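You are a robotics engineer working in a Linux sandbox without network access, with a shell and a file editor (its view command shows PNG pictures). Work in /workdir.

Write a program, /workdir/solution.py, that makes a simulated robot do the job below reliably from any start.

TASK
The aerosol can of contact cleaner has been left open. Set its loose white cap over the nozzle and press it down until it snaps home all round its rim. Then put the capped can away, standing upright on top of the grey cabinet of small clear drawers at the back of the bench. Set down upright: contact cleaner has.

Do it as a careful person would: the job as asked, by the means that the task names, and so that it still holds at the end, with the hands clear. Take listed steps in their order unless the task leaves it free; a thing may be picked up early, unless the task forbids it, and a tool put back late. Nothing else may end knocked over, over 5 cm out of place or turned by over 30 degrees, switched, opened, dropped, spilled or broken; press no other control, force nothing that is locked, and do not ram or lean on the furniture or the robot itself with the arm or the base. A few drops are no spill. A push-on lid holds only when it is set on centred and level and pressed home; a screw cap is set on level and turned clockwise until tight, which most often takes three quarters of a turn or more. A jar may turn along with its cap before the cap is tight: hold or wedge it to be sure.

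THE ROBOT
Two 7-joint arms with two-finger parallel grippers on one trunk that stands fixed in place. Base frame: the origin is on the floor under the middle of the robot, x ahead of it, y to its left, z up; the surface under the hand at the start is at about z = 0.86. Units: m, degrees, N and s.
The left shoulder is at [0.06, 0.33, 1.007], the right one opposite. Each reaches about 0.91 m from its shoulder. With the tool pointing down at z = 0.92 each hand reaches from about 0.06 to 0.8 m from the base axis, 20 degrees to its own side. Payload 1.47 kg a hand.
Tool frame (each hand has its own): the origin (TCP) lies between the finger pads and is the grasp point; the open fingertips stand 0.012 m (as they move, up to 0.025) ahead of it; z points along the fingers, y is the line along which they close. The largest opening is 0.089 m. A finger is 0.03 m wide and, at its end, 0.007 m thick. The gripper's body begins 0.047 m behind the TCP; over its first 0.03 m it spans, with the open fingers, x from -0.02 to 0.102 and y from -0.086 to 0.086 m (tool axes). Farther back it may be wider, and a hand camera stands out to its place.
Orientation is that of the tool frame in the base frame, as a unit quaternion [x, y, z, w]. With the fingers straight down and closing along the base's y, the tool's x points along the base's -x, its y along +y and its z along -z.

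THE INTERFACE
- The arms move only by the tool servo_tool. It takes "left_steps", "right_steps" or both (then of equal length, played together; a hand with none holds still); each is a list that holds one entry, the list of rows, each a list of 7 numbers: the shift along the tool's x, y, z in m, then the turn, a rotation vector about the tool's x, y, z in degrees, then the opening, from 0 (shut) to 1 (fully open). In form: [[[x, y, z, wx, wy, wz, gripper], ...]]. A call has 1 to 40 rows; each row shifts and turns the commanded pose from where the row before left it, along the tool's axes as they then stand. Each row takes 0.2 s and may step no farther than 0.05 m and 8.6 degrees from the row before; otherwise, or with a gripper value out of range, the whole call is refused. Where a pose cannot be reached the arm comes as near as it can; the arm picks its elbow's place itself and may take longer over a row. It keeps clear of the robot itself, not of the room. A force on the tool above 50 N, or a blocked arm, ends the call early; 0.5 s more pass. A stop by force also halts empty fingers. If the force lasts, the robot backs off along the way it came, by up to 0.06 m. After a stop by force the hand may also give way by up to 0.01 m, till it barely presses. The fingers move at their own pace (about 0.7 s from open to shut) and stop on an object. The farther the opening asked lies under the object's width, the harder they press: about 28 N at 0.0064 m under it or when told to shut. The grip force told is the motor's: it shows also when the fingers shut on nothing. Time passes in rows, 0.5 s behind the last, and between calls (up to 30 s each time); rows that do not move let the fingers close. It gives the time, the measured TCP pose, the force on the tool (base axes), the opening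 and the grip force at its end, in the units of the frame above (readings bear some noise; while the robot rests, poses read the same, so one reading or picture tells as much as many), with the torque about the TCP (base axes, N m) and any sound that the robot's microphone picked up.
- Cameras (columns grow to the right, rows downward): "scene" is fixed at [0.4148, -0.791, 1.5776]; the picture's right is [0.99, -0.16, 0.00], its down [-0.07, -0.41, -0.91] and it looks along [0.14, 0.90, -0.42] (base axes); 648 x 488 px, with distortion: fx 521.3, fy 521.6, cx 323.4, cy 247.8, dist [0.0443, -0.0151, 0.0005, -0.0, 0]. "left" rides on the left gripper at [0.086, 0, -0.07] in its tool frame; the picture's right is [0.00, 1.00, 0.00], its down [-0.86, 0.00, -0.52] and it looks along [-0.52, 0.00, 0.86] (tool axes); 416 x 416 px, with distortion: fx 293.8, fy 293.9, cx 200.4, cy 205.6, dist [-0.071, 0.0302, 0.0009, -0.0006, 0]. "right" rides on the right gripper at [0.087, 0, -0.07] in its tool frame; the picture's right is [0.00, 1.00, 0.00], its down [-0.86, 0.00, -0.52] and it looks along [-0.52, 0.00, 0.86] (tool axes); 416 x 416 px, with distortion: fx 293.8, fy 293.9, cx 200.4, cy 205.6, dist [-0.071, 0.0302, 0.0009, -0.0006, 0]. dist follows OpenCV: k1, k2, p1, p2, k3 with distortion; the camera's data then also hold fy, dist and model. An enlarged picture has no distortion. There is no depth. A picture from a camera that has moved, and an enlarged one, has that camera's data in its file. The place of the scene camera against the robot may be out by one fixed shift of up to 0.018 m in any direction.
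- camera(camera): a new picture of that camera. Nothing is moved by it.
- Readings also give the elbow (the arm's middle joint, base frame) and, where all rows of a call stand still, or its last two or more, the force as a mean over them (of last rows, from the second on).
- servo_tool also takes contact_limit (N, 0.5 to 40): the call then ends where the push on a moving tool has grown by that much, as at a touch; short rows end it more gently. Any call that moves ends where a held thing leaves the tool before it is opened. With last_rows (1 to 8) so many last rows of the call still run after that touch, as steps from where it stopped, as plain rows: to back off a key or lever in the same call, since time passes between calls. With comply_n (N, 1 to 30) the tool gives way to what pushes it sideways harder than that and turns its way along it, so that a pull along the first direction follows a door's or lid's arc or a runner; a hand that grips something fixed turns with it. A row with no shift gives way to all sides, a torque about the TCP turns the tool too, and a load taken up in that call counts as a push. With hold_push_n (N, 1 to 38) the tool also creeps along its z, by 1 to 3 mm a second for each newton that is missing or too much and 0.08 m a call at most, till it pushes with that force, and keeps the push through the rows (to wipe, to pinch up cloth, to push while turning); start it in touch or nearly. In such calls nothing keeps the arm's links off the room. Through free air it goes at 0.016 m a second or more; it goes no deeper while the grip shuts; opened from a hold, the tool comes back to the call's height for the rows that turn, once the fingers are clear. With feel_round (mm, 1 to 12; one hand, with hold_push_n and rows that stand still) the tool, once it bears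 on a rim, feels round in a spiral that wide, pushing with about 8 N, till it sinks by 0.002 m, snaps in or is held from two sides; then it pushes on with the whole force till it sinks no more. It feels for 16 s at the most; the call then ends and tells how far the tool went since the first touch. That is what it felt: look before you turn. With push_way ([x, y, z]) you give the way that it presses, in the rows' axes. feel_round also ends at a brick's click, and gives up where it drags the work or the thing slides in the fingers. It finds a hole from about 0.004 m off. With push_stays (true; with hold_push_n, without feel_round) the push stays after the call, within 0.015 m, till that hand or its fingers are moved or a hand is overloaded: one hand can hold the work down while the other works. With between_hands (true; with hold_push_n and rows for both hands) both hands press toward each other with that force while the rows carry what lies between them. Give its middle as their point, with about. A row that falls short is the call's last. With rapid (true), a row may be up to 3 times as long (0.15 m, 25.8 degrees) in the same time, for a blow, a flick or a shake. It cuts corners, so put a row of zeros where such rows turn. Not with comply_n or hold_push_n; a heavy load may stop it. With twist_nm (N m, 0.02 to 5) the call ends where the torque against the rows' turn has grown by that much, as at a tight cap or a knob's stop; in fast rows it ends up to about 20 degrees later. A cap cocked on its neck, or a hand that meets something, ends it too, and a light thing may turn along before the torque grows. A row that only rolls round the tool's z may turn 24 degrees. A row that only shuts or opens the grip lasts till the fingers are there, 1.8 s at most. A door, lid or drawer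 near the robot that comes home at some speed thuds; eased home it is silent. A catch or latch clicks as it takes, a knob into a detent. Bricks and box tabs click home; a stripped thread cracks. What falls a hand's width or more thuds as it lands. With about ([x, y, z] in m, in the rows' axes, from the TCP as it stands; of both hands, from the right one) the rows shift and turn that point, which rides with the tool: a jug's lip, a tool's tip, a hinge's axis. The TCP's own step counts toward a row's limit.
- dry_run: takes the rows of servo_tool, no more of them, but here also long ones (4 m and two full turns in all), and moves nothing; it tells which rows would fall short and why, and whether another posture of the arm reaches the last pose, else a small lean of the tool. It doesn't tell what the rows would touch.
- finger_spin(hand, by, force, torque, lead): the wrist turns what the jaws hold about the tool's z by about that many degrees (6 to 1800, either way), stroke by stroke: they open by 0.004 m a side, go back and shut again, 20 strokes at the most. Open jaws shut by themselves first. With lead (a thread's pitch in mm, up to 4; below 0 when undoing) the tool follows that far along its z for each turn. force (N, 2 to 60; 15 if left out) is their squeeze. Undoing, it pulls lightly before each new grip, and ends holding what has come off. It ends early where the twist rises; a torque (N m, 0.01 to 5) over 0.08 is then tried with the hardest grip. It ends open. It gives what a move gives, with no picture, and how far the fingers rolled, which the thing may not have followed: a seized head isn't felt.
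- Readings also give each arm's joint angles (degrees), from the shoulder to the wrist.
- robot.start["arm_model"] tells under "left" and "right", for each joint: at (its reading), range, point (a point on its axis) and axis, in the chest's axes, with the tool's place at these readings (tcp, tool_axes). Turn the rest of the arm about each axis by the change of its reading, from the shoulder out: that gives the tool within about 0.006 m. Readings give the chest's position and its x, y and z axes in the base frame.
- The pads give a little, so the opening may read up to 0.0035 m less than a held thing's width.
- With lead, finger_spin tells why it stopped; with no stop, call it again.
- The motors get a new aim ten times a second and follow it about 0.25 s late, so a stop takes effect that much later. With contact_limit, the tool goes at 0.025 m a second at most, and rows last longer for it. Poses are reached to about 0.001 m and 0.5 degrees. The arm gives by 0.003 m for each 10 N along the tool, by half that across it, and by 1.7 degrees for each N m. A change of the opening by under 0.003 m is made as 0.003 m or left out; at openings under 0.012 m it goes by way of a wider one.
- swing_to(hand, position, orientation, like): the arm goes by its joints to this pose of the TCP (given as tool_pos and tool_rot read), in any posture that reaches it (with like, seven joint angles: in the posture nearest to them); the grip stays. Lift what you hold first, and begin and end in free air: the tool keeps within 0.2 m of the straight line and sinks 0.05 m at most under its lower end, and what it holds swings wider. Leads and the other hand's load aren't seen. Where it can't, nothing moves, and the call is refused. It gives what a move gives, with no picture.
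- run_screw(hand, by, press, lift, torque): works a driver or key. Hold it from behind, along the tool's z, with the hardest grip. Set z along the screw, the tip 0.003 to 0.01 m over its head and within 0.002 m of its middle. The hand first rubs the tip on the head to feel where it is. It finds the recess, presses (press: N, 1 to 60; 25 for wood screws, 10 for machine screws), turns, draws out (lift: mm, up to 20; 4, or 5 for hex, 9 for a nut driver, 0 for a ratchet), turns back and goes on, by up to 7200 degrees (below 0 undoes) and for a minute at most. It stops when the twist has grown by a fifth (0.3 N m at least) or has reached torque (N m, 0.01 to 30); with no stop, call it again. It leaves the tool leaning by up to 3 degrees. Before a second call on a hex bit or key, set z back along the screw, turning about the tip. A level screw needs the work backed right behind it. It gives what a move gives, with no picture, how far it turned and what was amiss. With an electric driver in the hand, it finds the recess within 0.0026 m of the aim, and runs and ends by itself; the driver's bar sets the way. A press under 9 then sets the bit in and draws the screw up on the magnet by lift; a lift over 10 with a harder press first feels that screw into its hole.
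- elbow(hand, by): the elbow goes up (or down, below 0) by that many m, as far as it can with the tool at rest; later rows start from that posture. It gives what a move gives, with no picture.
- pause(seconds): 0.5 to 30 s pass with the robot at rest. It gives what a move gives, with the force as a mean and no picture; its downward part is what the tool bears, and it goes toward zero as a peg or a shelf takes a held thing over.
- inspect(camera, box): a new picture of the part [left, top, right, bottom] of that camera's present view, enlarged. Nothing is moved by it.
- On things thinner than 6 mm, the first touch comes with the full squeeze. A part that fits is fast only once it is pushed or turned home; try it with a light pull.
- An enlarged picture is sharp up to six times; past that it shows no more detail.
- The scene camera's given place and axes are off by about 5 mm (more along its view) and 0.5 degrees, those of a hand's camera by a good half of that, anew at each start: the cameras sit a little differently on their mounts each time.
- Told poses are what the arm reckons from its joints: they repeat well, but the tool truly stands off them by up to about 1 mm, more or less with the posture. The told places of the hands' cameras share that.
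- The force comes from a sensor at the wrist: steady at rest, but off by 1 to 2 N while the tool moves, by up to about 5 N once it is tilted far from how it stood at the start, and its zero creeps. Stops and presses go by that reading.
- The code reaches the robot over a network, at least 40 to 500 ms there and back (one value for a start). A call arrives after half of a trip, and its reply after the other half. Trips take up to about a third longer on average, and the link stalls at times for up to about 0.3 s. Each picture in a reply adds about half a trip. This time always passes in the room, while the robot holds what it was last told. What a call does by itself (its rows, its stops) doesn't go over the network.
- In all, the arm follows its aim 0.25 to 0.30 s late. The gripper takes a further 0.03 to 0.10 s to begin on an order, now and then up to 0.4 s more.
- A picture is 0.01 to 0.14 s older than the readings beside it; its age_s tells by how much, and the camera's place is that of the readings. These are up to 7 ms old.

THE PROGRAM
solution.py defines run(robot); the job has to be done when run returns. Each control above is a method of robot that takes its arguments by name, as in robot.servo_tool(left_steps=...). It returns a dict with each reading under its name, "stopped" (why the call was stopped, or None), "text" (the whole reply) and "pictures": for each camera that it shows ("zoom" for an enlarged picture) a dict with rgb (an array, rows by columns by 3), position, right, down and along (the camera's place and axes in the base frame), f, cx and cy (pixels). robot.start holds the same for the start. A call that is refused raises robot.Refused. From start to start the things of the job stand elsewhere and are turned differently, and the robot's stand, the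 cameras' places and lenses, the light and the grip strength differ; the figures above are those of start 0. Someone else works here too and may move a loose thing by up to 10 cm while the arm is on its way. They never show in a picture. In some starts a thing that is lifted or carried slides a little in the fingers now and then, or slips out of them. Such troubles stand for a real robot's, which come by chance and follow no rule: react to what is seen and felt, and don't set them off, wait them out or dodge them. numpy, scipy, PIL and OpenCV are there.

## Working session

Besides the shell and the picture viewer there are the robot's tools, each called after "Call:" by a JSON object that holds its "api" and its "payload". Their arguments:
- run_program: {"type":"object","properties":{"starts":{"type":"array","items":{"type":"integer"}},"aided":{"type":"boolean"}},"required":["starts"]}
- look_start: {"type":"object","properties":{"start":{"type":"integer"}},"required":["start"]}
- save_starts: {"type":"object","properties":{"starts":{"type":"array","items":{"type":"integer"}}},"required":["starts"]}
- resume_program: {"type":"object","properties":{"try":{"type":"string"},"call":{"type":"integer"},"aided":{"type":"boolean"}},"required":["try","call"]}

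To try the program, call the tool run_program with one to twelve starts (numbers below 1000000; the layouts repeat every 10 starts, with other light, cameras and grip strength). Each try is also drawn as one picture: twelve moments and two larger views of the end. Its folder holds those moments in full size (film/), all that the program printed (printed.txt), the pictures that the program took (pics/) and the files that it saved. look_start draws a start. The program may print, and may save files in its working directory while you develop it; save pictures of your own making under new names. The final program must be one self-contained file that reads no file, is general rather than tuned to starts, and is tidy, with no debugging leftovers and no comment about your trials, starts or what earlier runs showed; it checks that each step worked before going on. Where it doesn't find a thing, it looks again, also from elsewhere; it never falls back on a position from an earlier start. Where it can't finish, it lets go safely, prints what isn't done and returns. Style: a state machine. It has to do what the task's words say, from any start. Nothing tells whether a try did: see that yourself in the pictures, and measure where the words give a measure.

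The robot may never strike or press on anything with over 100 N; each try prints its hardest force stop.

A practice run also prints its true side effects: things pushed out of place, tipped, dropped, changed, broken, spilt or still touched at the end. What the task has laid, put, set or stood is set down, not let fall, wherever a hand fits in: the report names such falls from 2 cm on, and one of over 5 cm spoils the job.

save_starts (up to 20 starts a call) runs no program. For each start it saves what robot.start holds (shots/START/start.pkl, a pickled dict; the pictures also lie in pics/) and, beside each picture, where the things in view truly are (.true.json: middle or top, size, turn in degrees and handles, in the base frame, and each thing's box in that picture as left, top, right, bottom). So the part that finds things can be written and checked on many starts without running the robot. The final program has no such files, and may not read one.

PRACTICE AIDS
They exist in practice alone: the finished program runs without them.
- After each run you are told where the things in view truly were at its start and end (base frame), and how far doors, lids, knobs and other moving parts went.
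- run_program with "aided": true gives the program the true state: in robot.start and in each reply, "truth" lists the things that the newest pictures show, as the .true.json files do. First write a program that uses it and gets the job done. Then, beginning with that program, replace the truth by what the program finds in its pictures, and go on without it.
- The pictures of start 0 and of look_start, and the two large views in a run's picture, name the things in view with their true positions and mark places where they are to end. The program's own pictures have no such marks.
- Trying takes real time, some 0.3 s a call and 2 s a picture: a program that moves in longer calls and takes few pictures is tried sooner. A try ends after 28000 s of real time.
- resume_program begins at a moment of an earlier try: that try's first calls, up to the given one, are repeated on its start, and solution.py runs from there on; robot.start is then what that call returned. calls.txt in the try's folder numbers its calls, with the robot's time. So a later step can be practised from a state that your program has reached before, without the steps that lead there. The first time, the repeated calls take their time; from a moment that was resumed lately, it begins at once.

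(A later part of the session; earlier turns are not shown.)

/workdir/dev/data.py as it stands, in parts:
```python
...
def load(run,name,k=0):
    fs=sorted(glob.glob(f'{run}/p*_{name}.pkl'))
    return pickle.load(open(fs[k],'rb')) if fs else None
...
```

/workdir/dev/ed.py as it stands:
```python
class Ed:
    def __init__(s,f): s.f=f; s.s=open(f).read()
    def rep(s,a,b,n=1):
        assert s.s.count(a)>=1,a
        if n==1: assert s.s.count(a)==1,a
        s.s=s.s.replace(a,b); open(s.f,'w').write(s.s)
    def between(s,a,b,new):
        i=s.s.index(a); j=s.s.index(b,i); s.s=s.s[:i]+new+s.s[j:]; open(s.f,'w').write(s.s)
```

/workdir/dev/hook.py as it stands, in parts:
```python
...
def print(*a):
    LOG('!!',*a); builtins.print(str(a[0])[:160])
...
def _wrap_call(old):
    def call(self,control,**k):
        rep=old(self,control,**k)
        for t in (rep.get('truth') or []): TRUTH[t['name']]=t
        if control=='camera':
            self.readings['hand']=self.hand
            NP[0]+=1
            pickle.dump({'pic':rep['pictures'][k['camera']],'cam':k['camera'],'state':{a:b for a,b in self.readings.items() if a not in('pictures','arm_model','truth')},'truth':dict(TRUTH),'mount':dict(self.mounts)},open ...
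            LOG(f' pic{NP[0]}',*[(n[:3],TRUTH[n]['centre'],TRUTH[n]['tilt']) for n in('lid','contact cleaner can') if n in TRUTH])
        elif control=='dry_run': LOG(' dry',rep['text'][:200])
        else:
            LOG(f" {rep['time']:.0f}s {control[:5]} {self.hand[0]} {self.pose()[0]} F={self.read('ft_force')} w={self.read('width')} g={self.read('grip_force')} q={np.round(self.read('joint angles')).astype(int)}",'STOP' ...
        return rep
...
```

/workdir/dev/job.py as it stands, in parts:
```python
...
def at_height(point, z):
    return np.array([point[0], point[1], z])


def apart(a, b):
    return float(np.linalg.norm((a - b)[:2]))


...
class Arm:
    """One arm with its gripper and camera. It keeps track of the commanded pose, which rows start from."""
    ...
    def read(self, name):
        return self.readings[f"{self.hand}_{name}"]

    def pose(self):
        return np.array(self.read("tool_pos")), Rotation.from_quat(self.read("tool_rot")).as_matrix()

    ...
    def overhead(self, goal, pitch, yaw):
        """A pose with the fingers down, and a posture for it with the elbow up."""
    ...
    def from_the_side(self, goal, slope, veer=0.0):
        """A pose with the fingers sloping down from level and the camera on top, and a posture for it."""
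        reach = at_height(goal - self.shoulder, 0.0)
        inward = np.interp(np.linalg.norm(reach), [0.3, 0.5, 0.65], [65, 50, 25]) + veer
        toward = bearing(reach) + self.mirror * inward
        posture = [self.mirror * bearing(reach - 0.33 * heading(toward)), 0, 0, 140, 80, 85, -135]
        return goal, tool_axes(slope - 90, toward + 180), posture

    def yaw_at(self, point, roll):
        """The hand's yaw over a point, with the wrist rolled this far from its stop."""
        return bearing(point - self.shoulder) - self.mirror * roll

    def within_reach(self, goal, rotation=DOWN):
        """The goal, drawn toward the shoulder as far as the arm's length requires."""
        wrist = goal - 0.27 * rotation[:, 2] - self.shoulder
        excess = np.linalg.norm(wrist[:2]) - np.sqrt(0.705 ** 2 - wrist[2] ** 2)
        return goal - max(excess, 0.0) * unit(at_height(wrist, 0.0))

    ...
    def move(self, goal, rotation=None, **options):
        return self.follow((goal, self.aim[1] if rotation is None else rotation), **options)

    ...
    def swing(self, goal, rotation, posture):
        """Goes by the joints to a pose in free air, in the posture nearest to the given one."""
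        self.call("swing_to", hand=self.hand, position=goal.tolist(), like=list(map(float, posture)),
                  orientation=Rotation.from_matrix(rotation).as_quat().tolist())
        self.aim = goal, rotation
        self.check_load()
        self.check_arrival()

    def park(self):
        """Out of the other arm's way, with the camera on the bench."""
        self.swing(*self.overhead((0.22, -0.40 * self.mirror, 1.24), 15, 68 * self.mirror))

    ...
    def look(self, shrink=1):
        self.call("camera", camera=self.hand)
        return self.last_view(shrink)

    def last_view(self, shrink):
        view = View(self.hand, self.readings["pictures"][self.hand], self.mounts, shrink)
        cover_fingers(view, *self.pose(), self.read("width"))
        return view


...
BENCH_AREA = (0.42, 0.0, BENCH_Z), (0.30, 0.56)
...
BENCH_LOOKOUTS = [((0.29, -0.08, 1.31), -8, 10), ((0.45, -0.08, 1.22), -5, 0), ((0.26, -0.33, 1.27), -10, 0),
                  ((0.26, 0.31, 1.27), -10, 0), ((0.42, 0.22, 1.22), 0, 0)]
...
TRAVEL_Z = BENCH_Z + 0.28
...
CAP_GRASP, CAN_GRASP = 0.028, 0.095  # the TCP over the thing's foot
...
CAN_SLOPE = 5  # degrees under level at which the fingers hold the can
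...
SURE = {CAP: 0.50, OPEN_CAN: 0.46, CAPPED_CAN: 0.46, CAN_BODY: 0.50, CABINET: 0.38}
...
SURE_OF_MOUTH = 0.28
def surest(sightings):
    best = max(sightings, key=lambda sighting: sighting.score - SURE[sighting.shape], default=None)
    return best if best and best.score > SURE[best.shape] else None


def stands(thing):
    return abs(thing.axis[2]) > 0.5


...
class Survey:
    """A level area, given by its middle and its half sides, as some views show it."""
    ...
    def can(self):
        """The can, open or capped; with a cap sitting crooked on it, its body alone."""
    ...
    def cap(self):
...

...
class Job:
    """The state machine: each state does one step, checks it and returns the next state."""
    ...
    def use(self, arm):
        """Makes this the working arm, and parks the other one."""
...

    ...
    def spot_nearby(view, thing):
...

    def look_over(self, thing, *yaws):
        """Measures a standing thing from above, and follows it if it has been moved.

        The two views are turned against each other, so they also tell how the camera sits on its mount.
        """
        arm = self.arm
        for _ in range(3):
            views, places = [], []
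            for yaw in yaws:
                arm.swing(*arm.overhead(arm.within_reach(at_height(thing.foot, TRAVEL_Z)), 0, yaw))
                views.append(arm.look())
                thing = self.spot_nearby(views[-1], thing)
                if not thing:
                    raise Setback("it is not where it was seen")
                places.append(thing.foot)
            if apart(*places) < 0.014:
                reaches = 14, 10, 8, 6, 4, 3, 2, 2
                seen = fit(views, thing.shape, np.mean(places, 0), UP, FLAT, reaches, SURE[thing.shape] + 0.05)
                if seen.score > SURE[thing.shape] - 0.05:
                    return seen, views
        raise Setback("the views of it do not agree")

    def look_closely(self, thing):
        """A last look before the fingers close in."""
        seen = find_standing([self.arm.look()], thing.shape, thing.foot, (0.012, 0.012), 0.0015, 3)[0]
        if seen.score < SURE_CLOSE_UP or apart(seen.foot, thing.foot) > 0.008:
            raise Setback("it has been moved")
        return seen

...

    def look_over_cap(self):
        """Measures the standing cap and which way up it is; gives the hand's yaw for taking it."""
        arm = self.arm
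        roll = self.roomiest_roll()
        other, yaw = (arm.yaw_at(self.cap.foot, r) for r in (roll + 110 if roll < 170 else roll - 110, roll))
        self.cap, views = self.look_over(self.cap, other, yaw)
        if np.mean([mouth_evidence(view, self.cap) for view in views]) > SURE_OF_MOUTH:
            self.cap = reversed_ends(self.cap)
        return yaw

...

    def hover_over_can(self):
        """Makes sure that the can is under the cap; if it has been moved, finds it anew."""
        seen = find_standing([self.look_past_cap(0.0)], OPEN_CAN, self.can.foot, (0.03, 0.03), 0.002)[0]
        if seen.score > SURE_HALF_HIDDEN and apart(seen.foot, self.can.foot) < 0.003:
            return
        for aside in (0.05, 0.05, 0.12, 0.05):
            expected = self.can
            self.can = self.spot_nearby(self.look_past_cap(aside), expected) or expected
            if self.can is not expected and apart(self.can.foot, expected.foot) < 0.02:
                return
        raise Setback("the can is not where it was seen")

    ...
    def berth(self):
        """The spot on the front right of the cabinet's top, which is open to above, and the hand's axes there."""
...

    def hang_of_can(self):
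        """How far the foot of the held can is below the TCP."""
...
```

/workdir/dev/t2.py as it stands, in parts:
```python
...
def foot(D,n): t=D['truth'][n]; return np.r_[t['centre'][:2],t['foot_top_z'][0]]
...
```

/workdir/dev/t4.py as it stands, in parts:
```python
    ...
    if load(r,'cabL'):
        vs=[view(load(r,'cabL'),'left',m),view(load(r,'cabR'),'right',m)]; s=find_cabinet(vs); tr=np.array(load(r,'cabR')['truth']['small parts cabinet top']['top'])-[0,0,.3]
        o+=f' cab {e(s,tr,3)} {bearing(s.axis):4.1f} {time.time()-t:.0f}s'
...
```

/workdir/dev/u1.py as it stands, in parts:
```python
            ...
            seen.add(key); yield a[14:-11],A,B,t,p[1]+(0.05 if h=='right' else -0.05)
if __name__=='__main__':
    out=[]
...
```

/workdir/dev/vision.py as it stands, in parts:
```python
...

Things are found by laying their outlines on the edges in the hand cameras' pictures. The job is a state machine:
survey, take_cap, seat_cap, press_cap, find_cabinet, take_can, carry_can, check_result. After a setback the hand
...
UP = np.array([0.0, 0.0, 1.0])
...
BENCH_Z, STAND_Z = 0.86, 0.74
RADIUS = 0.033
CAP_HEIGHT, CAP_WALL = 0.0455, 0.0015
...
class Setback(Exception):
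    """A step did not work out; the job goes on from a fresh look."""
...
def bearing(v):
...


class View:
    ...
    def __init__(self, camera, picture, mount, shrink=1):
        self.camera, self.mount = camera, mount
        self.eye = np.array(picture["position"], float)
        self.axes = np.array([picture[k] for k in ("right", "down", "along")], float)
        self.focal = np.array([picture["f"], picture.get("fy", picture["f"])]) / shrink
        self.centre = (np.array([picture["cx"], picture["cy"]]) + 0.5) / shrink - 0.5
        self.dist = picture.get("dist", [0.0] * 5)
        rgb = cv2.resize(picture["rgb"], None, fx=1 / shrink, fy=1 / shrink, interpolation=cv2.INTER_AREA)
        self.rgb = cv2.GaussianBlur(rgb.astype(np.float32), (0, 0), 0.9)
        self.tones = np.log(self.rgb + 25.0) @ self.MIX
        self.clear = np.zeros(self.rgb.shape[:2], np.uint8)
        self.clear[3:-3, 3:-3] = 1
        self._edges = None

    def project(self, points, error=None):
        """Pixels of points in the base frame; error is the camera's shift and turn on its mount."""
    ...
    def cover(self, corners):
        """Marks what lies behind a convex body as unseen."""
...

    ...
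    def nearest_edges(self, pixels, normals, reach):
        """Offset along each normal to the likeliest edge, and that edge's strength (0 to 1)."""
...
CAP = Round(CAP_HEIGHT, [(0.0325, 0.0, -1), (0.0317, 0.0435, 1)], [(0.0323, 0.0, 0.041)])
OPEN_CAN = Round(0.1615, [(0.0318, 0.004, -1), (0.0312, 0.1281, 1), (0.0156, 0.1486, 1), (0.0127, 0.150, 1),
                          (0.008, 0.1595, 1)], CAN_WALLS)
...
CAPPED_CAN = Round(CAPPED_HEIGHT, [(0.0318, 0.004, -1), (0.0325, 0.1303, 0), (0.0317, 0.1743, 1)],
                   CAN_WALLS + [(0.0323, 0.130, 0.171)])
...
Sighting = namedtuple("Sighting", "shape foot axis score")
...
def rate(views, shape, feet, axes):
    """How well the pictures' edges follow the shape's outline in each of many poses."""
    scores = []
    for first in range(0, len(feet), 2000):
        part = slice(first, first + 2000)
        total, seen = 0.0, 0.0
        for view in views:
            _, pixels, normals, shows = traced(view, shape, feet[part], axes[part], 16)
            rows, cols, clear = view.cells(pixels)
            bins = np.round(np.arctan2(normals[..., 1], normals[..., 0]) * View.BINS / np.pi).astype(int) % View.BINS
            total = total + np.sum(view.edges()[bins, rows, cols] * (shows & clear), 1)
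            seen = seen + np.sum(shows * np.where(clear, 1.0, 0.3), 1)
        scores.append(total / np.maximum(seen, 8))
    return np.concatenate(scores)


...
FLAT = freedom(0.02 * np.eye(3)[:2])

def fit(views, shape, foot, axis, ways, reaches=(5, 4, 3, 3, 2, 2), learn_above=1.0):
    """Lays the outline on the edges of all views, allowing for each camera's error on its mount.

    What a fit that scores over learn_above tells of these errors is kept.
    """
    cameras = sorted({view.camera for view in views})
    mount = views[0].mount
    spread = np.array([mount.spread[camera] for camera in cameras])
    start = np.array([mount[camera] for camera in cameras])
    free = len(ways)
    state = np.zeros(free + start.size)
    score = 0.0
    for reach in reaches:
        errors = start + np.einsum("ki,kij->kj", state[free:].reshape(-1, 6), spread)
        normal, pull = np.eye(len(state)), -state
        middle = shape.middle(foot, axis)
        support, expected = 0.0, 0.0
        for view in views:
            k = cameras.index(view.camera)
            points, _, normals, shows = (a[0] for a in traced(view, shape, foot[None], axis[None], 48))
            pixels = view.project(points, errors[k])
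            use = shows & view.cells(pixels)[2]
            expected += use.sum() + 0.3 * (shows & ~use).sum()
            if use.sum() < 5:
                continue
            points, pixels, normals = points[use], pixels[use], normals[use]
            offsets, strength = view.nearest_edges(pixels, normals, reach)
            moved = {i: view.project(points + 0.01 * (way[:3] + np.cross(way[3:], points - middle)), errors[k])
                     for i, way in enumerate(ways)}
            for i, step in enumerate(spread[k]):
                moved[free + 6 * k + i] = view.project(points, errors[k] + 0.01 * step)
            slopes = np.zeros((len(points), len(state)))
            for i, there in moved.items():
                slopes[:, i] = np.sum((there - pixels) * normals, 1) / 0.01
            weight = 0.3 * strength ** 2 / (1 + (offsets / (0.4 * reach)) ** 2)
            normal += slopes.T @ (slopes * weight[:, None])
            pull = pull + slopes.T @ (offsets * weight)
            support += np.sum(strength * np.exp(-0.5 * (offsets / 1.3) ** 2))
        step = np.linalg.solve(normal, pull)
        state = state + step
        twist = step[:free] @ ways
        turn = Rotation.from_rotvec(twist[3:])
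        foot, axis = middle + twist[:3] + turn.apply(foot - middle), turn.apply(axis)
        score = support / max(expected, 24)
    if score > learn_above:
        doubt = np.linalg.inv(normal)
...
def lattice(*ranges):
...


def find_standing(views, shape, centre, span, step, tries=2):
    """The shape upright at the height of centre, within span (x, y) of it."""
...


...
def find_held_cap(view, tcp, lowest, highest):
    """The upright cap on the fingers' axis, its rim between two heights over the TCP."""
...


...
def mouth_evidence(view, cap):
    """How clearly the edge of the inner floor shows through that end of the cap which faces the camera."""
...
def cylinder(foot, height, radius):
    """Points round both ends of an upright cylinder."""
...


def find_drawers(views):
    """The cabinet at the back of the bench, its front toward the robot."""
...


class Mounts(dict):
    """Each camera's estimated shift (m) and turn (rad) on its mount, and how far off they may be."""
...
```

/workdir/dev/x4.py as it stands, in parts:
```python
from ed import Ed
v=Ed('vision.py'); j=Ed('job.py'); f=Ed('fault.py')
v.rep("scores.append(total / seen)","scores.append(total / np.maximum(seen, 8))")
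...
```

```bash
cd /workdir/runs; sed -E 's/ F=\[[^]]*\]//' 024_start57/log.txt | cut -c1-130 | head -60; ls 024_start57/*.pkl | head -14 | xargs -n1 basename | tr '\n' ' '; cat ../dev/pk.py
```

```text
!! FAULT movecap
== survey l
 5s swing l [0.2202 0.3999 1.2395] w=0.0889 g=0.0 q=[-30 -43  -6 106  12 120  83] 
 6s swing r [ 0.2901 -0.0799  1.3097] w=0.0889 g=0.2 q=[  43    2    0   52    6  133 -143] 
 pic1 ('lid', [0.29, -0.07, 0.883], 0) ('con', [0.257, 0.133, 0.941], 0)
 pic2 ('lid', [0.29, -0.07, 0.883], 0) ('con', [0.257, 0.133, 0.941], 0)
  see body 2 [0.2516 0.1319 0.86  ] [0. 0. 1.] [0.62, 0.61, 0.51, 0.34] 0.5s
  see cap 2 [0.2511 0.1249 0.9826] [0.04 0.35 0.94] [0.3, 0.28, 0.28] 0.1s
  see open 2 [0.253  0.1297 0.86  ] [0. 0. 1.] [0.54, 0.3, 0.3, 0.26] 1.6s
  see capped 2 [0.2519 0.1292 0.86  ] [0. 0. 1.] [0.41, 0.3, 0.26, 0.26] 1.3s
  see cap 2 [ 0.2844 -0.0738  0.86  ] [0. 0. 1.] [0.71, 0.71, 0.34, 0.33] 0.6s
== take_cap r
 13s swing r [0.2525 0.1296 1.1401] w=0.0889 g=0.1 q=[ 58   6  10  81  -1  93 -19] 
 pic3 ('lid', [0.29, -0.07, 0.883], 0) ('con', [0.257, 0.133, 0.941], 0)
  see open 1 [0.2549 0.1409 0.86  ] [0. 0. 1.] [0.62, 0.25, 0.2] 0.3s
 16s swing r [0.2546 0.1412 1.1398] w=0.0889 g=0.2 q=[  60    9    9   78   -1   93 -129] 
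 pic4 ('lid', [0.29, -0.07, 0.883], 0) ('con', [0.257, 0.133, 0.941], 0)
  see open 1 [0.2507 0.1273 0.86  ] [0. 0. 1.] [0.63, 0.24, 0.17] 0.3s
 19s swing r [0.2511 0.1271 1.1401] w=0.0889 g=0.0 q=[ 62   6   6  82  -1  93 -19] 
 pic5 ('lid', [0.29, -0.07, 0.883], 0) ('con', [0.257, 0.133, 0.941], 0)
  see open 1 [0.2548 0.1411 0.86  ] [0. 0. 1.] [0.6, 0.26, 0.2] 0.2s
 23s swing r [0.2549 0.1407 1.14  ] w=0.0889 g=0.0 q=[  63    9    5   78   -1   94 -129] 
 pic6 ('lid', [0.29, -0.07, 0.883], 0) ('con', [0.257, 0.133, 0.941], 0)
  see open 1 [0.2503 0.1276 0.86  ] [0. 0. 1.] [0.62, 0.26, 0.21] 0.2s
 26s swing r [0.2503 0.1273 1.1396] w=0.0889 g=0.1 q=[ 65   6   3  82   0  93 -20] 
 pic7 ('lid', [0.29, -0.07, 0.883], 0) ('con', [0.257, 0.133, 0.941], 0)
  see open 1 [0.2549 0.1412 0.86  ] [0. 0. 1.] [0.61, 0.27, 0.2] 0.3s
 29s swing r [0.2549 0.141  1.1405] w=0.0889 g=0.1 q=[  65    9    3   78    0   93 -129] 
 pic8 ('lid', [0.29, -0.07, 0.883], 0) ('con', [0.257, 0.133, 0.941], 0)
  see open 1 [0.2506 0.1274 0.86  ] [0. 0. 1.] [0.61, 0.23, 0.2] 0.2s
!! take_cap: the views of it do not agree
== stand_back r
 31s servo r [0.2549 0.141  1.1406] w=0.0889 g=0.1 q=[  65    9    3   78    0   93 -129] 
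 32s servo r [0.2548 0.141  1.1406] w=0.0889 g=0.0 q=[  65    9    3   78    0   93 -129] 
== survey r
 33s swing r [ 0.291  -0.0796  1.3096] w=0.0889 g=0.1 q=[  48    2   -5   52    6  132 -143] 
 pic9 ('lid', [0.29, -0.07, 0.883], 0) ('con', [0.257, 0.133, 0.941], 0)
 pic10 ('lid', [0.29, -0.07, 0.883], 0) ('con', [0.257, 0.133, 0.941], 0)
  see body 2 [0.2516 0.1312 0.86  ] [0. 0. 1.] [0.61, 0.61, 0.52, 0.34] 0.5s
  see cap 2 [0.2481 0.127  0.9868] [-0.13 -0.07  0.99] [0.3, 0.29, 0.29] 0.1s
  see open 2 [0.2527 0.1296 0.86  ] [0. 0. 1.] [0.54, 0.28, 0.28, 0.26] 1.0s
  see capped 2 [0.2521 0.1291 0.86  ] [0. 0. 1.] [0.41, 0.29, 0.26, 0.25] 0.8s
  see cap 2 [ 0.2843 -0.0737  0.86  ] [0. 0. 1.] [0.7, 0.4, 0.35, 0.34] 0.5s
== take_cap r
 39s swing r [0.2523 0.1303 1.1402] w=0.0889 g=0.1 q=[ 63   6   5  81  -1  93 -20] 
 pic11 ('lid', [0.29, -0.07, 0.883], 0) ('con', [0.257, 0.133, 0.941], 0)
  see open 1 [0.2546 0.1411 0.86  ] [0. 0. 1.] [0.6, 0.26, 0.22] 0.2s
 42s swing r [0.2548 0.1409 1.1402] w=0.0889 g=0.0 q=[  63    9    6   78   -1   94 -129] 
 pic12 ('lid', [0.29, -0.07, 0.883], 0) ('con', [0.257, 0.133, 0.941], 0)
  see open 1 [0.2504 0.1278 0.86  ] [0. 0. 1.] [0.62, 0.26, 0.24] 0.3s
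  over [0.2545 0.134  0.86  ] 0.44
 46s swing r [ 0.2844 -0.0742  1.1399] w=0.0889 g=0.1 q=[ 41 -25   5 112   2  92 -23] 
 pic13 ('lid', [0.29, -0.07, 0.883], 0) ('con', [0.257, 0.133, 0.941], 0)
  see cap 1 [ 0.2896 -0.0603  0.86  ] [0. 0. 1.] [0.76, 0.36, 0.35] 0.1s
 49s swing r [ 0.2894 -0.0598  1.1401] w=0.0889 g=0.2 q=[  52  -22   -2  110    0   92 -128] 
 pic14 ('lid', [0.29, -0.07, 0.883], 0) ('con', [0.257, 0.133, 0.941], 0)
  see cap 1 [ 0.2807 -0.0727  0.86  ] [0. 0. 1.] [0.83, 0.46, 0.28] 0.1s
 52s swing r [ 0.2805 -0.0728  1.1397] w=0.0889 g=0.1 q=[ 41 -25   6 113   2  92 -22] 
 pic15 ('lid', [0.29, -0.07, 0.883], 0) ('con', [0.257, 0.133, 0.941], 0)
  see cap 1 [ 0.2895 -0.0604  0.86  ] [0. 0. 1.] [0.77, 0.43, 0.31] 0.1s
p01_survey.pkl p02_survey.pkl p03_take-cap.pkl p04_take-cap.pkl p05_take-cap.pkl p06_take-cap.pkl p07_take-cap.pkl p08_take-cap.pkl p09_survey.pkl p10_survey.pkl p11_take-cap.pkl p12_take-cap.pkl p13_take-cap.pkl p14_take-cap.pkl import sys,pickle,glob,cv2,numpy as np
out,cols,H=sys.argv[1],int(sys.argv[2]),int(sys.argv[3]); ims=[]; run=None
for a in sys.argv[4:]:
    if not a.isdigit(): run=a; continue
    f=glob.glob(f'/workdir/runs/{run}/p{int(a):02d}_*.pkl')[0]; D=pickle.load(open(f,'rb'))
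    im=cv2.resize(D['pic']['rgb'][:,:,::-1].copy(),(H,H),interpolation=cv2.INTER_AREA); cv2.putText(im,f.split('/')[-1][:-4],(3,14),0,0.45,(0,255,255),1); ims.append(im)
while len(ims)%cols: ims.append(ims[0]*0)
cv2.imwrite('/workdir/view/'+out+'.png',np.vstack([np.hstack(ims[i:i+cols]) for i in range(0,len(ims),cols)]))
```

```bash
cd /workdir/runs; awk '/== carry_can/{p=1} p' 024_start50/log.txt | sed -E 's/ F=\[[^]]*\]//' | cut -c1-150 | head -48
```

```text
== carry_can r
 dry right hand would fall short: row 9 (row 9: the arm is stretched; short by 0.008 m and 0.0 degrees; no clear posture reaches the last pose from he
 dry every row is in reach
 96s servo r [ 0.4363 -0.012   1.1206] w=0.0 g=22.5 q=[  -4  -13   16  135   96   78 -122] STOP heard: thud
!! carry_can: the held thing slipped out of the fingers
== stand_back r
 98s servo r [ 0.4363 -0.0119  1.1209] w=0.0888 g=0.0 q=[  -4  -13   16  135   96   78 -122] 
 99s servo r [ 0.4361 -0.012   1.14  ] w=0.0888 g=0.0 q=[  -4  -15   16  134   95   78 -119] 
== survey r
 102s swing r [ 0.29   -0.0797  1.3103] w=0.0888 g=0.1 q=[  22    2   23   52    5  133 -142] 
 pic17 ('lid', [0.291, 0.179, 0.893], 90) ('con', [0.325, 0.115, 0.893], 90)
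 pic18 ('lid', [0.291, 0.179, 0.893], 90) ('con', [0.325, 0.115, 0.893], 90)
  see body 2 [ 0.4318 -0.2315  0.86  ] [0. 0. 1.] [0.39, 0.38, 0.34, 0.32] 0.5s
  see open 2 [ 0.4595 -0.4036  0.86  ] [0. 0. 1.] [0.34, 0.33, 0.29, 0.29] 1.1s
  see capped 2 [ 0.4317 -0.2313  0.86  ] [0. 0. 1.] [0.29, 0.26, 0.25, 0.25] 0.8s
  see open 2 [0.2866 0.1799 0.8925] [ 0.49 -0.87  0.  ] [0.51, 0.4, 0.38] 0.4s
  see capped 2 [0.3603 0.0406 0.8924] [-0.45  0.89  0.  ] [0.69, 0.47, 0.44] 0.3s
== stand_can_up r
 111s swing r [ 0.2199 -0.3997  1.24  ] w=0.0888 g=0.1 q=[-30 -43  -6 106  12 120  83] 
  free_spot [0.31  0.11  0.955]
 114s swing l [0.3203 0.1187 1.1397] w=0.0888 g=0.1 q=[ 36 -26   2 113   1  92 155] 
 pic19 ('lid', [0.291, 0.179, 0.893], 90) ('con', [0.325, 0.115, 0.893], 90)
 115s servo l [0.289  0.1438 1.0998] w=0.0888 g=0.1 q=[ 35 -35   3 126   2  88 154] 
 pic20 ('lid', [0.291, 0.179, 0.893], 90) ('con', [0.325, 0.115, 0.893], 90)
  see capped 2 [0.3622 0.0395 0.8918] [-0.46  0.89  0.  ] [0.7, 0.49, 0.42] 0.3s
 118s servo l [0.3191 0.1236 0.9693] w=0.0888 g=0.1 q=[ 36 -31   1 146   3  61 153] 
 122s servo l [0.3183 0.1234 0.8935] w=0.0888 g=0.1 q=[ 36 -25   2 155   4  46 152] 
 123s servo l [0.3183 0.1234 0.8937] w=0.0656 g=27.6 q=[ 36 -25   2 155   4  46 152] 
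 dry left hand would fall short: row 9, 10 (row 9: the arm would meet the robot's body; short by 0.002 m and 18.0 degrees; another posture of the arm 
 126s servo l [0.319  0.1231 1.139 ] w=0.0656 g=27.5 q=[ 35 -30   2 118   3  88 153] 
!! stand_can_up: swing_to was refused: it found no way there; nothing moved
== put_back l
 128s servo l [0.3183 0.1235 0.999 ] w=0.0656 g=28.0 q=[ 35 -32   2 142   4  66 153] 
 133s servo l [0.3195 0.1224 0.8936] w=0.0656 g=28.0 q=[ 35 -25   3 155   4  46 152] STOP
== stand_back l
 135s servo l [0.3196 0.1224 0.8936] w=0.0883 g=0.1 q=[ 35 -25   3 155   4  46 152] 
 137s servo l [0.3153 0.1303 0.9939] w=0.0883 g=0.1 q=[ 33 -34   3 144   4  65 151] 
 138s servo l [0.315  0.1306 1.1406] w=0.0883 g=0.1 q=[ 33 -32   2 118   3  89 152] 
== survey l
 141s swing l [0.2194 0.4001 1.2399] w=0.0883 g=0.1 q=[-30 -43  -7 106  12 120  83] 
 146s swing r [ 0.29   -0.0803  1.3098] w=0.0888 g=0.0 q=[  28    2   16   52    5  132 -142] 
 pic21 ('lid', [0.3, 0.182, 0.893], 90) ('con', [0.333, 0.118, 0.893], 90)
 pic22 ('lid', [0.3, 0.182, 0.893], 90) ('con', [0.333, 0.118, 0.893], 90)
  see body 2 [ 0.4321 -0.2314  0.86  ] [0. 0. 1.] [0.4, 0.39, 0.33, 0.31] 0.5s
  see open 2 [ 0.4609 -0.4049  0.86  ] [0. 0. 1.] [0.35, 0.29, 0.28, 0.26] 1.0s
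  see capped 2 [ 0.4285 -0.2294  0.86  ] [0. 0. 1.] [0.28, 0.28, 0.26, 0.25] 0.9s
  see open 2 [0.2946 0.1828 0.892 ] [ 0.54 -0.84  0.  ] [0.4, 0.34, 0.29] 0.4s
  see capped 2 [0.369  0.0443 0.8926] [-0.46  0.89  0.  ] [0.69, 0.65, 0.47] 0.3s
```

```bash
cd /workdir/runs; python - <<'E'
import glob,pickle,re,numpy as np
np.set_printoptions(precision=1,suppress=True,linewidth=160)
M={};G={}
for d in sorted(glob.glob('0*_start*')):
    fs=sorted(glob.glob(d+'/p*_press-cap.pkl'))
    st=d.split('start')[1]
    if fs:
        m=pickle.load(open(fs[-1],'rb')).get('mount')
        if m: M[st]=m['right']
    try: L=open(d+'/log.txt').read()
    except: continue
    s=re.findall(r'see open 1 \[\s*(\S+)\s+(\S+)',L.split('== take_cap')[1] if '== take_cap' in L else '')
    if len(s)>1: G[st]=1000*np.linalg.norm(np.array(s[0],float)-np.array(s[1],float))
A=np.array(list(M.values()))*1000
print(len(A),'std',A.std(0),'max',abs(A).max(0)); print(np.sort(list(G.values())))
E
ls -d 0*_start* | tr '\n' ' ' | sed 's/_start/_/g'; ls 020_start100/*.pkl | xargs -n1 basename | tr '\n' ' '
```

```text
26 std [1.7 1.5 2.6 1.4 1.4 0.7] max [3.3 2.9 6.  2.6 3.7 2.3]
[ 0.5  1.4  1.7  2.   2.4  2.5  2.6  3.1  3.6  3.6  3.7  4.2  4.2  4.4  4.5  4.5  4.8  5.5  5.5  5.5  5.7  6.1  6.8  6.8  7.2  7.7 14.2]
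002_0 003_0 004_0 005_10 006_20 007_21 007_22 007_23 007_24 007_25 007_26 007_27 007_28 007_29 008_27 008_30 008_31 008_32 008_33 008_34 008_35 008_36 009_27 010_30 010_31 010_32 010_33 010_34 010_35 010_36 010_37 010_38 010_39 010_40 010_41 011_30 011_34 012_27 012_30 012_32 012_34 013_30 013_33 013_35 013_36 013_39 014_30 014_31 014_34 014_36 014_38 014_39 015_27 015_28 015_31 015_32 015_34 015_37 016_30 016_31 016_34 017_30 018_17 018_22 018_30 018_31 018_33 018_34 018_35 018_36 018_38 018_39 019_17 020_100 020_101 020_102 020_103 020_104 020_105 020_106 020_107 020_108 020_109 021_200 021_201 021_202 021_203 021_204 021_205 021_206 021_207 021_208 021_209 022_200 023_1887 023_2998 023_3110 023_4109 023_4221 023_5332 023_6443 023_7554 023_8665 023_9776 024_50 024_54 024_57 p01_survey.pkl p02_survey.pkl p03_take-cap.pkl p04_take-cap.pkl p05_take-cap.pkl p06_take-cap.pkl p07_take-cap.pkl p08_seat-cap.pkl p09_press-cap.pkl p10_press-cap.pkl p11_find-cabinet.pkl p12_find-cabinet.pkl p13_survey.pkl p14_survey.pkl p15_take-can.pkl p16_take-can.pkl p17_carry-can.pkl p18_carry-can.pkl p19_check-result.pkl 
```

```bash
cd /workdir/dev; cp vision.py vision_v4.py; cp job.py job_v4.py; python - <<'E'
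from ed import Ed
v=Ed('vision.py')
v.rep('''def fit(views, shape, foot, axis, ways, reaches=(5, 4, 3, 3, 2, 2), learn_above=1.0):
    """Lays the outline on the edges of all views, allowing for each camera's error on its mount.

    What a fit that scores over learn_above tells of these errors is kept.
    """
''','''def fit(views, shape, foot, axis, ways, places=None, learn_above=1.0):
    """Lays the outline on the edges of all views, allowing for each camera's error on its mount.

    places are the feet as each view alone shows them; the first rounds then seek the edges there.
    What a fit that scores over learn_above tells of the cameras' errors is kept.
    """
''')
v.rep('''    for reach in reaches:
        errors''','''    for reach, guided in [(3, True)] * (3 if places else 0) + [(reach, False) for reach in (5, 4, 3, 3, 2, 2)]:
        errors''')
v.rep('''        for view in views:
            k = cameras''','''        for number, view in enumerate(views):
            k = cameras''')
v.rep('''            offsets, strength = view.nearest_edges(pixels, normals, reach)
            moved''','''            sought = view.project(points + places[number] - foot) if guided else pixels
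            offsets, strength = view.nearest_edges(sought, normals, reach)
            moved''')
v.rep('''            pull = pull + slopes.T @ (offsets * weight)
''','''            pull = pull + slopes.T @ ((offsets + np.sum((sought - pixels) * normals, 1)) * weight)
''')
j=Ed('job.py')
j.between('''        The two views are turned against each other''','''    def look_closely''','''        The two views are turned against each other, so they also tell how the camera sits on its mount:
        a gap between them that is small, or comes out the same twice, is the camera's and not a move.
        """
        arm, former_gap = self.arm, np.zeros(3)
        for _ in range(3):
            views, places = [], []
            for yaw in yaws:
                arm.swing(*arm.overhead(arm.within_reach(at_height(thing.foot, TRAVEL_Z)), 0, yaw))
                views.append(arm.look())
                thing = self.spot_nearby(views[-1], thing)
                if not thing:
                    raise Setback("it is not where it was seen")
                places.append(thing.foot)
            gap = places[1] - places[0]
            if apart(*places) < 0.012 or apart(gap, former_gap) < 0.004:
                seen = fit(views, thing.shape, np.mean(places, 0), UP, FLAT, places, SURE[thing.shape] + 0.05)
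                if seen.score > SURE[thing.shape] - 0.05:
                    return seen, views
            former_gap = gap
        raise Setback("the views of it do not agree")

''')
E
grep -n "reaches=\|fit(" vision.py job.py
cat > mc.py <<'E'
import sys,glob,pickle,itertools,numpy as np,multiprocessing as mp,collections,os
os.environ['OMP_NUM_THREADS']='1'
ver=sys.argv[1]; scale=float(sys.argv[2]); N=int(sys.argv[3])
exec(open(f'vision{ver}.py').read()+open(f'job{ver}.py').read())
cv2.setNumThreads(1)
RUNS=['020_start%d'%s for s in(100,101,102,103,105,106,108,109)]+['024_start54']
class R: start={}
def trial(a):
    run,seed=a; rng=np.random.default_rng(seed)
    P=[pickle.load(open(f,'rb')) for f in sorted(glob.glob(f'/workdir/runs/{run}/p*.pkl'))]
    if len(P)!=19: return run,'skip',{}
    err={c:rng.normal(size=6)*np.repeat([.002,.003],3)*scale for c in('left','right')}
    R.start=P[0]['state']; job=Job(R); job.arm,job.watcher=job.right,job.left; arm=job.arm; out={}
    def view(i,shrink=1):
        D=P[i-1]; p=dict(D['pic']); ax=np.array([p[k] for k in('right','down','along')]); e=err[D['cam']]
        p['position']=np.array(p['position'])+e[:3]@ax; ax=Rotation.from_rotvec(e[3:]).as_matrix()@ax
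        p['right'],p['down'],p['along']=ax
        a=job.right if D['cam']=='right' else job.left
        a.readings.update(D['state']); a.readings['pictures']={D['cam']:p}; return a.last_view(shrink)
    def feed(*ids):
        it=itertools.cycle(ids); arm.look=lambda shrink=1:view(next(it),shrink)
    arm.swing=lambda *a:None
    T=lambda i,n:np.array(P[i-1]['truth'][n]['centre']); CAN='contact cleaner can'
    step='survey'
    try:
        b=Survey([view(1),view(2)],*BENCH_AREA); can=b.can()
        if not can or can.shape is not OPEN_CAN or apart(can.foot,T(1,CAN))>.03: out['survey_can']=1; can=Sighting(OPEN_CAN,at_height(T(1,CAN),BENCH_Z),UP,1)
        for v in b.views: v.cover(cylinder(can.foot,0.155,RADIUS+0.003))
        cap=b.cap()
        if not cap or not stands(cap) or apart(cap.foot,T(1,'lid'))>.03: out['survey_cap']=1; cap=Sighting(CAP,at_height(T(1,'lid'),BENCH_Z),UP,1)
        step='over_can'; feed(3,4); can,_=job.look_over(can,0,0); out['e_can']=apart(can.foot,T(3,CAN))
        step='over_cap'; feed(5,6); cap,vs=job.look_over(cap,0,0); out['e_cap']=apart(cap.foot,T(5,'lid'))
        if np.mean([mouth_evidence(v,cap) for v in vs])>SURE_OF_MOUTH: out['mouth']=1
        step='close_cap'; feed(7); out['e_close']=apart(job.look_closely(cap).foot,T(7,'lid'))
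        v=view(8,2); tcp=arm.pose()[0]; out['e_hang']=abs(find_held_cap(v,tcp,-CAP_GRASP-.026,-CAP_GRASP+.004).foot[2]-T(8,'lid')[2]+CAP_HEIGHT/2)
        step='over_capped'; feed(9,10); can,_=job.look_over(can._replace(shape=CAPPED_CAN),0,0); out['e_capped']=apart(can.foot,T(9,CAN))
        cab=surest([find_drawers([view(11),view(12)])])
        if not cab: out['cab']=1
        else: out['e_cab']=apart(cab.foot,np.array(P[-1]['truth']['small parts cabinet top']['top']))
        c2=Survey([view(13),view(14)],*BENCH_AREA).can()
        if not c2 or c2.shape is not CAPPED_CAN: out['survey2']=1; c2=can
        step='close1'; feed(15); job.look_closely(c2)
        step='close2'; feed(16); out['e_grasp']=apart(job.look_closely(c2).foot,T(16,CAN))
        step='hang'; feed(17); h=job.hang_of_can(); out['e_canhang']=abs(arm.pose()[0][2]-h-T(17,CAN)[2]+.081)
        step='hang2'; feed(18); h=job.hang_of_can(); out['e_canhang2']=abs(arm.pose()[0][2]-h-1.16)
        if cab:
            job.cabinet=cab
            if not surest(find_standing([view(19)],CAPPED_CAN,job.berth()[0],(.06,.06),.002,3)): out['check']=1
    except Setback as s: out['X_'+step]=1
    return run,'ok',out
if __name__=='__main__':
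    with mp.Pool(os.cpu_count()) as p: res=p.map(trial,[(RUNS[i%len(RUNS)],i) for i in range(N)],1)
    res=[r for r in res if r[1]=='ok']; C=collections.defaultdict(list)
    for r in res:
        for k,x in r[2].items(): C[k].append(x)
    print(ver or 'new',scale,len(res),{k:len(x) for k,x in C.items() if not k.startswith('e_')})
    print('  ',' '.join(f'{k[2:]} {1000*np.median(x):.1f}/{1000*np.percentile(x,90):.1f}/{1000*max(x):.1f}' for k,x in C.items() if k.startswith('e_')))
E
nproc; export OMP_NUM_THREADS=1 OPENBLAS_NUM_THREADS=1; time python mc.py _v4 0 9; time python mc.py "" 0 9
```

```text
vision.py:247:def fit(views, shape, foot, axis, ways, places=None, learn_above=1.0):
vision.py:309:        found.append(fit(views, shape, feet[best], axes[best], ways))
job.py:400:                seen = fit(views, thing.shape, np.mean(places, 0), UP, FLAT, places, SURE[thing.shape] + 0.05)
2
_v4 0.0 8 {'X_hang': 8}
   can 0.7/0.9/1.1 cap 0.7/1.1/1.2 close 0.6/0.8/0.9 hang 1.6/2.5/2.7 capped 0.8/1.2/1.3 cab 8.7/10.4/10.7 grasp 1.0/1.8/2.4
new 0.0 8 {'X_hang': 8}
   can 0.7/0.9/1.1 cap 0.7/1.1/1.2 close 0.6/0.9/1.0 hang 1.7/2.4/2.7 capped 0.8/1.2/1.3 cab 8.7/10.4/10.6 grasp 1.0/1.8/2.5
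real	0m42.332s
user	1m14.442s
sys	0m2.683s

real	0m40.745s
user	1m12.998s
sys	0m2.603s
```

```bash
cd /workdir/dev; sed -i "s/step='hang'; feed(17);/step='hang'; feed(17); view(17);/; s/step='hang2'; feed(18);/step='hang2'; feed(18); view(18);/" mc.py; export OMP_NUM_THREADS=1 OPENBLAS_NUM_THREADS=1; python mc.py _v4 1.6 54; python mc.py "" 1.6 54
```

```text
_v4 1.6 48 {'X_over_can': 4, 'survey_can': 1, 'check': 1}
   can 0.7/1.1/1.1 cap 0.7/1.2/1.4 close 0.6/1.1/1.5 hang 1.3/2.5/2.9 capped 0.9/1.2/1.4 cab 8.8/11.5/13.2 grasp 1.0/2.1/2.8 canhang 1.5/2.5/3.7 canhang2 1.5/2.5/4.0
new 1.6 48 {'survey_can': 1, 'check': 1}
   can 0.6/1.1/1.1 cap 0.7/1.2/1.5 close 0.5/1.1/1.5 hang 1.3/2.4/3.3 capped 0.8/1.2/1.4 cab 8.7/11.6/13.0 grasp 1.0/2.1/3.0 canhang 1.5/2.6/3.6 canhang2 1.5/2.5/4.1
```

```bash
cd /workdir/dev; cat > kin.py <<'E'

def run(robot):
    import random
    rnd=random.Random(1); job=Job(robot); job.left.park(); job.arm,job.watcher=job.right,job.left
    for arm in (job.right,job.left):
        job.use(arm); C=Counter(); bad=[]
        for i in range(60):
            p=np.array([rnd.uniform(.16,.48),rnd.uniform(-.4,.08) if arm is job.right else rnd.uniform(.08,.4),TRAVEL_Z])
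            roll=rnd.choice([rnd.uniform(10,350),rnd.uniform(270,350)]); cap=rnd.random()<.3
            spots=[s for s in lattice(np.arange(0.22,0.35,0.03),np.arange(-0.22,0.17,0.03),[BENCH_Z+(.034 if cap else CAN_GRASP)]) if max(apart(s,a.shoulder) for a in(arm,job.right))<.55]
            spot=min(spots,key=lambda s:apart(s,p)) if rnd.random()<.6 else rnd.choice(spots)
            goal,R,q=arm.from_the_side(spot,28 if cap else 5); goal=at_height(goal,TRAVEL_Z+.02)
            try: arm.swing(*arm.overhead(arm.within_reach(p),15 if cap else 5,arm.yaw_at(p,roll)))
            except Setback as s: C['start refused']+=1; bad.append(('S',p[:2].round(2).tolist(),int(roll),str(s)[-30:])); arm.aim=arm.pose(); continue
            try: arm.swing(goal,R,q); C['direct']+=1
            except Setback as s:
                arm.aim=arm.pose(); mid=(arm.aim[0]+goal)/2; tag='via1'
                try:
                    arm.swing(*arm.overhead(mid,0,arm.yaw_at(mid,130))); tag='via2'; arm.swing(goal,R,q); C['via']+=1; tag='ok'
                except Setback as s: C[tag+' refused']+=1; arm.aim=arm.pose()
                bad.append((tag,p[:2].round(2).tolist(),int(roll),spot[:2].round(2).tolist(),cap))
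            if abs(np.array(arm.read('joint angles'))[4:]-q[4:]).max()>70: C['odd posture']+=1
            try: arm.swing(*arm.overhead(*BENCH_LOOKOUTS[0])) if arm is job.right else arm.park()
            except Setback: C['back refused']+=1; arm.aim=arm.pose()
        print(arm.hand,dict(C),bad)
E
cat vision.py job.py kin.py > ../solution.py
```

```text
(no output)
```

Call:
{"api": "run_program", "payload": {"starts": [52], "aided": true}}

```text
start 52: the program ran to its end; ended at 1505 s after 362 calls; force stops 0; side effects: none; picture: runs/025_start52/film.png
truly, at the start (base frame, m): contact cleaner can middle [0.218, 0.051, 0.941], turned -70.0 degrees; small parts cabinet top top [0.864, 0.055, 1.16], turned -90.0 degrees; drive pulley middle [0.45, 0.285, 0.867], turned -90.0 degrees; brass gear middle [0.48, 0.34, 0.866], turned -90.0 degrees; sponge middle [0.46, 0.48, 0.876]; nylon pinion middle [0.51, 0.275, 0.866], turned -90.0 degrees; stripped tape transport middle [0.465, 0.2, 0.868], turned -87.0 degrees
truly, at the end (base frame, m): contact cleaner can middle [0.218, 0.051, 0.941], turned -70.0 degrees; small parts cabinet top top [0.864, 0.055, 1.16], turned -90.0 degrees; felt oil applicator middle [0.23, -0.56, 0.886], turned -90.0 degrees; input valve middle [0.535, -0.43, 0.954], turned -90.0 degrees; driver valve middle [0.535, -0.485, 0.96], turned -90.0 degrees; input selector middle [0.475, -0.42, 0.891], turned to -55.0 degrees (shut -55.0, open 55.0); flat screwdriver middle [0.425, -0.53, 0.875], turned -87.0 degrees; output valve middle [0.535, -0.54, 0.969], turned -90.0 degrees; volume knob middle [0.475, -0.485, 0.891], turned to -135.0 degrees (shut -135.0, open 135.0); tin of oiled felt middle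 [0.33, -0.605, 0.866], turned -90.0 degrees; sponge middle [0.46, 0.48, 0.876]
truly, parts that move: joint yoke turns from -40 (shut) to 40 (open) degrees: 2.2 at the start, 2.2 to 2.2 on the way, 2.2 at the end; input selector turns from -55 (shut) to 55 (open) degrees: -55 at the start, -55 to -55 on the way, -55 at the end; volume knob turns from -135 (shut) to 135 (open) degrees: -135 at the start, -135 to -135 on the way, -135 at the end; test key slides from 0 (shut) to 2 (open) mm: -0 at the start, -0 to -0 on the way, -0 at the end; vice jaw slides from 0 (shut) to 80 (open) mm: 0 at the start, 0 to 0 on the way, 0 at the end; vice screw bar turns from 0 (shut) to 200 (open) degrees: 0 at the start, 0 to 0 on the way, 0 at the end; parts scale tare button slides from 0 (shut) to 2 (open) mm: -0 at the start, -0 to -0 on the way, -0 at the end; dryer door turns from 0 (shut) to 110 (open) degrees: 0 at the start, 0 to 0 on the way, 0 at the end
right {'direct': 60} []
left {'direct': 60} []
```

```bash
cd /workdir/dev; grep -nE " 12[2-9]\.[0-9] s" ../runs/024_start50/calls.txt; grep -E "dry left|free_spot" ../runs/024_start50/log.txt | cut -c1-260; grep -E "servo l \[0\.3.*1\.1[34]" ../runs/024_start50/log.txt | sed -E 's/ F=\[[^]]*\]//' | head -9
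```

```text
64:64 123.4 s servo_tool
65:65 123.7 s dry_run
66:66 125.8 s servo_tool
67:67 127.7 s servo_tool
  free_spot [0.31  0.11  0.955]
 dry left hand would fall short: row 9, 10 (row 9: the arm would meet the robot's body; short by 0.002 m and 18.0 degrees; another posture of the arm reaches the last pose)
  free_spot [0.31  0.11  0.955]
 dry left hand would fall short: row 9, 10 (row 9: the arm would meet the robot's body; short by 0.003 m and 18.0 degrees; another posture of the arm reaches the last pose)
  free_spot [0.31  0.11  0.955]
 dry left hand would fall short: row 9, 10 (row 9: the arm would meet the robot's body; short by 0.001 m and 19.0 degrees; another posture of the arm reaches the last pose)
  free_spot [0.28  0.11  0.955]
 dry left hand would fall short: row 9, 10 (row 9: the arm would meet the robot's body; short by 0.004 m and 14.0 degrees; another posture of the arm reaches the last pose)
  free_spot [0.28  0.11  0.955]
 dry left hand would fall short: row 9, 10 (row 9: the arm would meet the robot's body; short by 0.004 m and 14.0 degrees; another posture of the arm reaches the last pose)
 126s servo l [0.319  0.1231 1.139 ] w=0.0656 g=27.5 q=[ 35 -30   2 118   3  88 153] 
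 138s servo l [0.315  0.1306 1.1406] w=0.0883 g=0.1 q=[ 33 -32   2 118   3  89 152] 
 170s servo l [0.3266 0.1265 1.1391] w=0.0653 g=26.7 q=[ 35 -30   0 117   3  88 152] 
 182s servo l [0.3225 0.1341 1.1396] w=0.0888 g=0.1 q=[ 32 -31   2 118   4  88 150] 
 214s servo l [0.3211 0.1113 1.1391] w=0.0648 g=28.1 q=[ 37 -29   1 116   3  88 155] 
 226s servo l [0.3174 0.1184 1.1401] w=0.0888 g=0.0 q=[ 34 -30   2 118   4  88 154] 
 258s servo l [0.3205 0.1087 1.1391] w=0.0648 g=28.0 q=[ 37 -28   1 116   3  88 155] 
 271s servo l [0.3168 0.1161 1.1401] w=0.0888 g=0.1 q=[ 35 -30   2 117   3  88 154] 
 302s servo l [0.3198 0.1064 1.1399] w=0.0653 g=27.9 q=[ 37 -28   2 116   3  88 155] 
```

```bash
cd /workdir/dev; cat vision.py job.py > ../solution.py; cat >> ../solution.py <<'E'

def run(robot):
    arm=Arm(robot,'left',Mounts()); arm.opening=0.0; arm.loaded=True
    def attempt(tag,*pose):
        try: arm.swing(*pose); print(tag,'ok',np.round(arm.read('joint angles')).astype(int).tolist()); return True
        except Setback as s: print(tag,s); return False
    home=arm.overhead(arm.aim[0],0,bearing(-arm.aim[1][:,0]))
    goal,R,q=arm.from_the_side(np.array([.31,.11,.955]),CAN_SLOPE); goal=at_height(goal,TRAVEL_Z+.02)
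    attempt('direct',goal,R,q)
    mid=(arm.aim[0]+goal)/2
    attempt('via',*arm.overhead(mid,0,arm.yaw_at(mid,130)))
    attempt('then',goal,R,q)
E
```

```text
(no output)
```

Call:
{"api": "resume_program", "payload": {"try": "024_start50", "call": 66, "aided": true}}

```text
start 50: the program ran to its end; ended at 133 s after 3 calls; force stops 0; side effects: lubricant can tipped; picture: runs/026_start50/film.png
truly, at the start (base frame, m): contact cleaner can middle [0.374, 0.024, 0.941], turned 51.0 degrees; small parts cabinet top top [0.864, 0.055, 1.16], turned -90.0 degrees
truly, at the end (base frame, m): contact cleaner can middle [0.234, 0.119, 0.893], turned 30.0 degrees; small parts cabinet top top [0.864, 0.055, 1.16], turned -90.0 degrees; lid middle [0.27, 0.057, 0.893], turned -150.0 degrees; catch block middle [0.483, 0.098, 0.864], turned -74.0 degrees; stripped tape transport middle [0.465, 0.2, 0.868], turned -87.0 degrees; channel bracket middle [0.509, 0.119, 0.864], turned -81.0 degrees; 5 x 6 mm washer screw middle [0.503, 0.042, 0.865], turned -167.0 degrees; catch block middle [0.514, 0.083, 0.864], turned 70.0 degrees; universal joint middle [0.506, 0.009, 0.867], turned 86.0 degrees; drive pulley middle [0.45, 0.285, 0.867], turned -90.0 degrees; joint yoke middle [0.519, 0.003, 0.867], turned to 2.2 degrees (shut -40.0, open 40.0); nylon pinion middle [0.51, 0.275, 0.866], turned -90.0 degrees; roller bracket middle [0.544, -0.028, 0.865], turned -90.0 degrees; clutch disc middle [0.581, 0.135, 0.863], turned -88.0 degrees; sealed polythene bag middle [0.599, 0.129, 0.869]; brass gear middle [0.48, 0.34, 0.866], turned -90.0 degrees
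truly, parts that move: joint yoke turns from -40 (shut) to 40 (open) degrees: 2.2 at the start, 2.2 to 2.2 on the way, 2.2 at the end; test key slides from 0 (shut) to 2 (open) mm: -0 at the start, -0 to -0 on the way, -0 at the end; input selector turns from -55 (shut) to 55 (open) degrees: -55 at the start, -55 to -55 on the way, -55 at the end; volume knob turns from -135 (shut) to 135 (open) degrees: -135 at the start, -135 to -135 on the way, -135 at the end
direct swing_to was refused: it found no way there; nothing moved
via the held thing slipped out of the fingers
then ok [-9, -30, 1, 144, 76, 108, -117]
```

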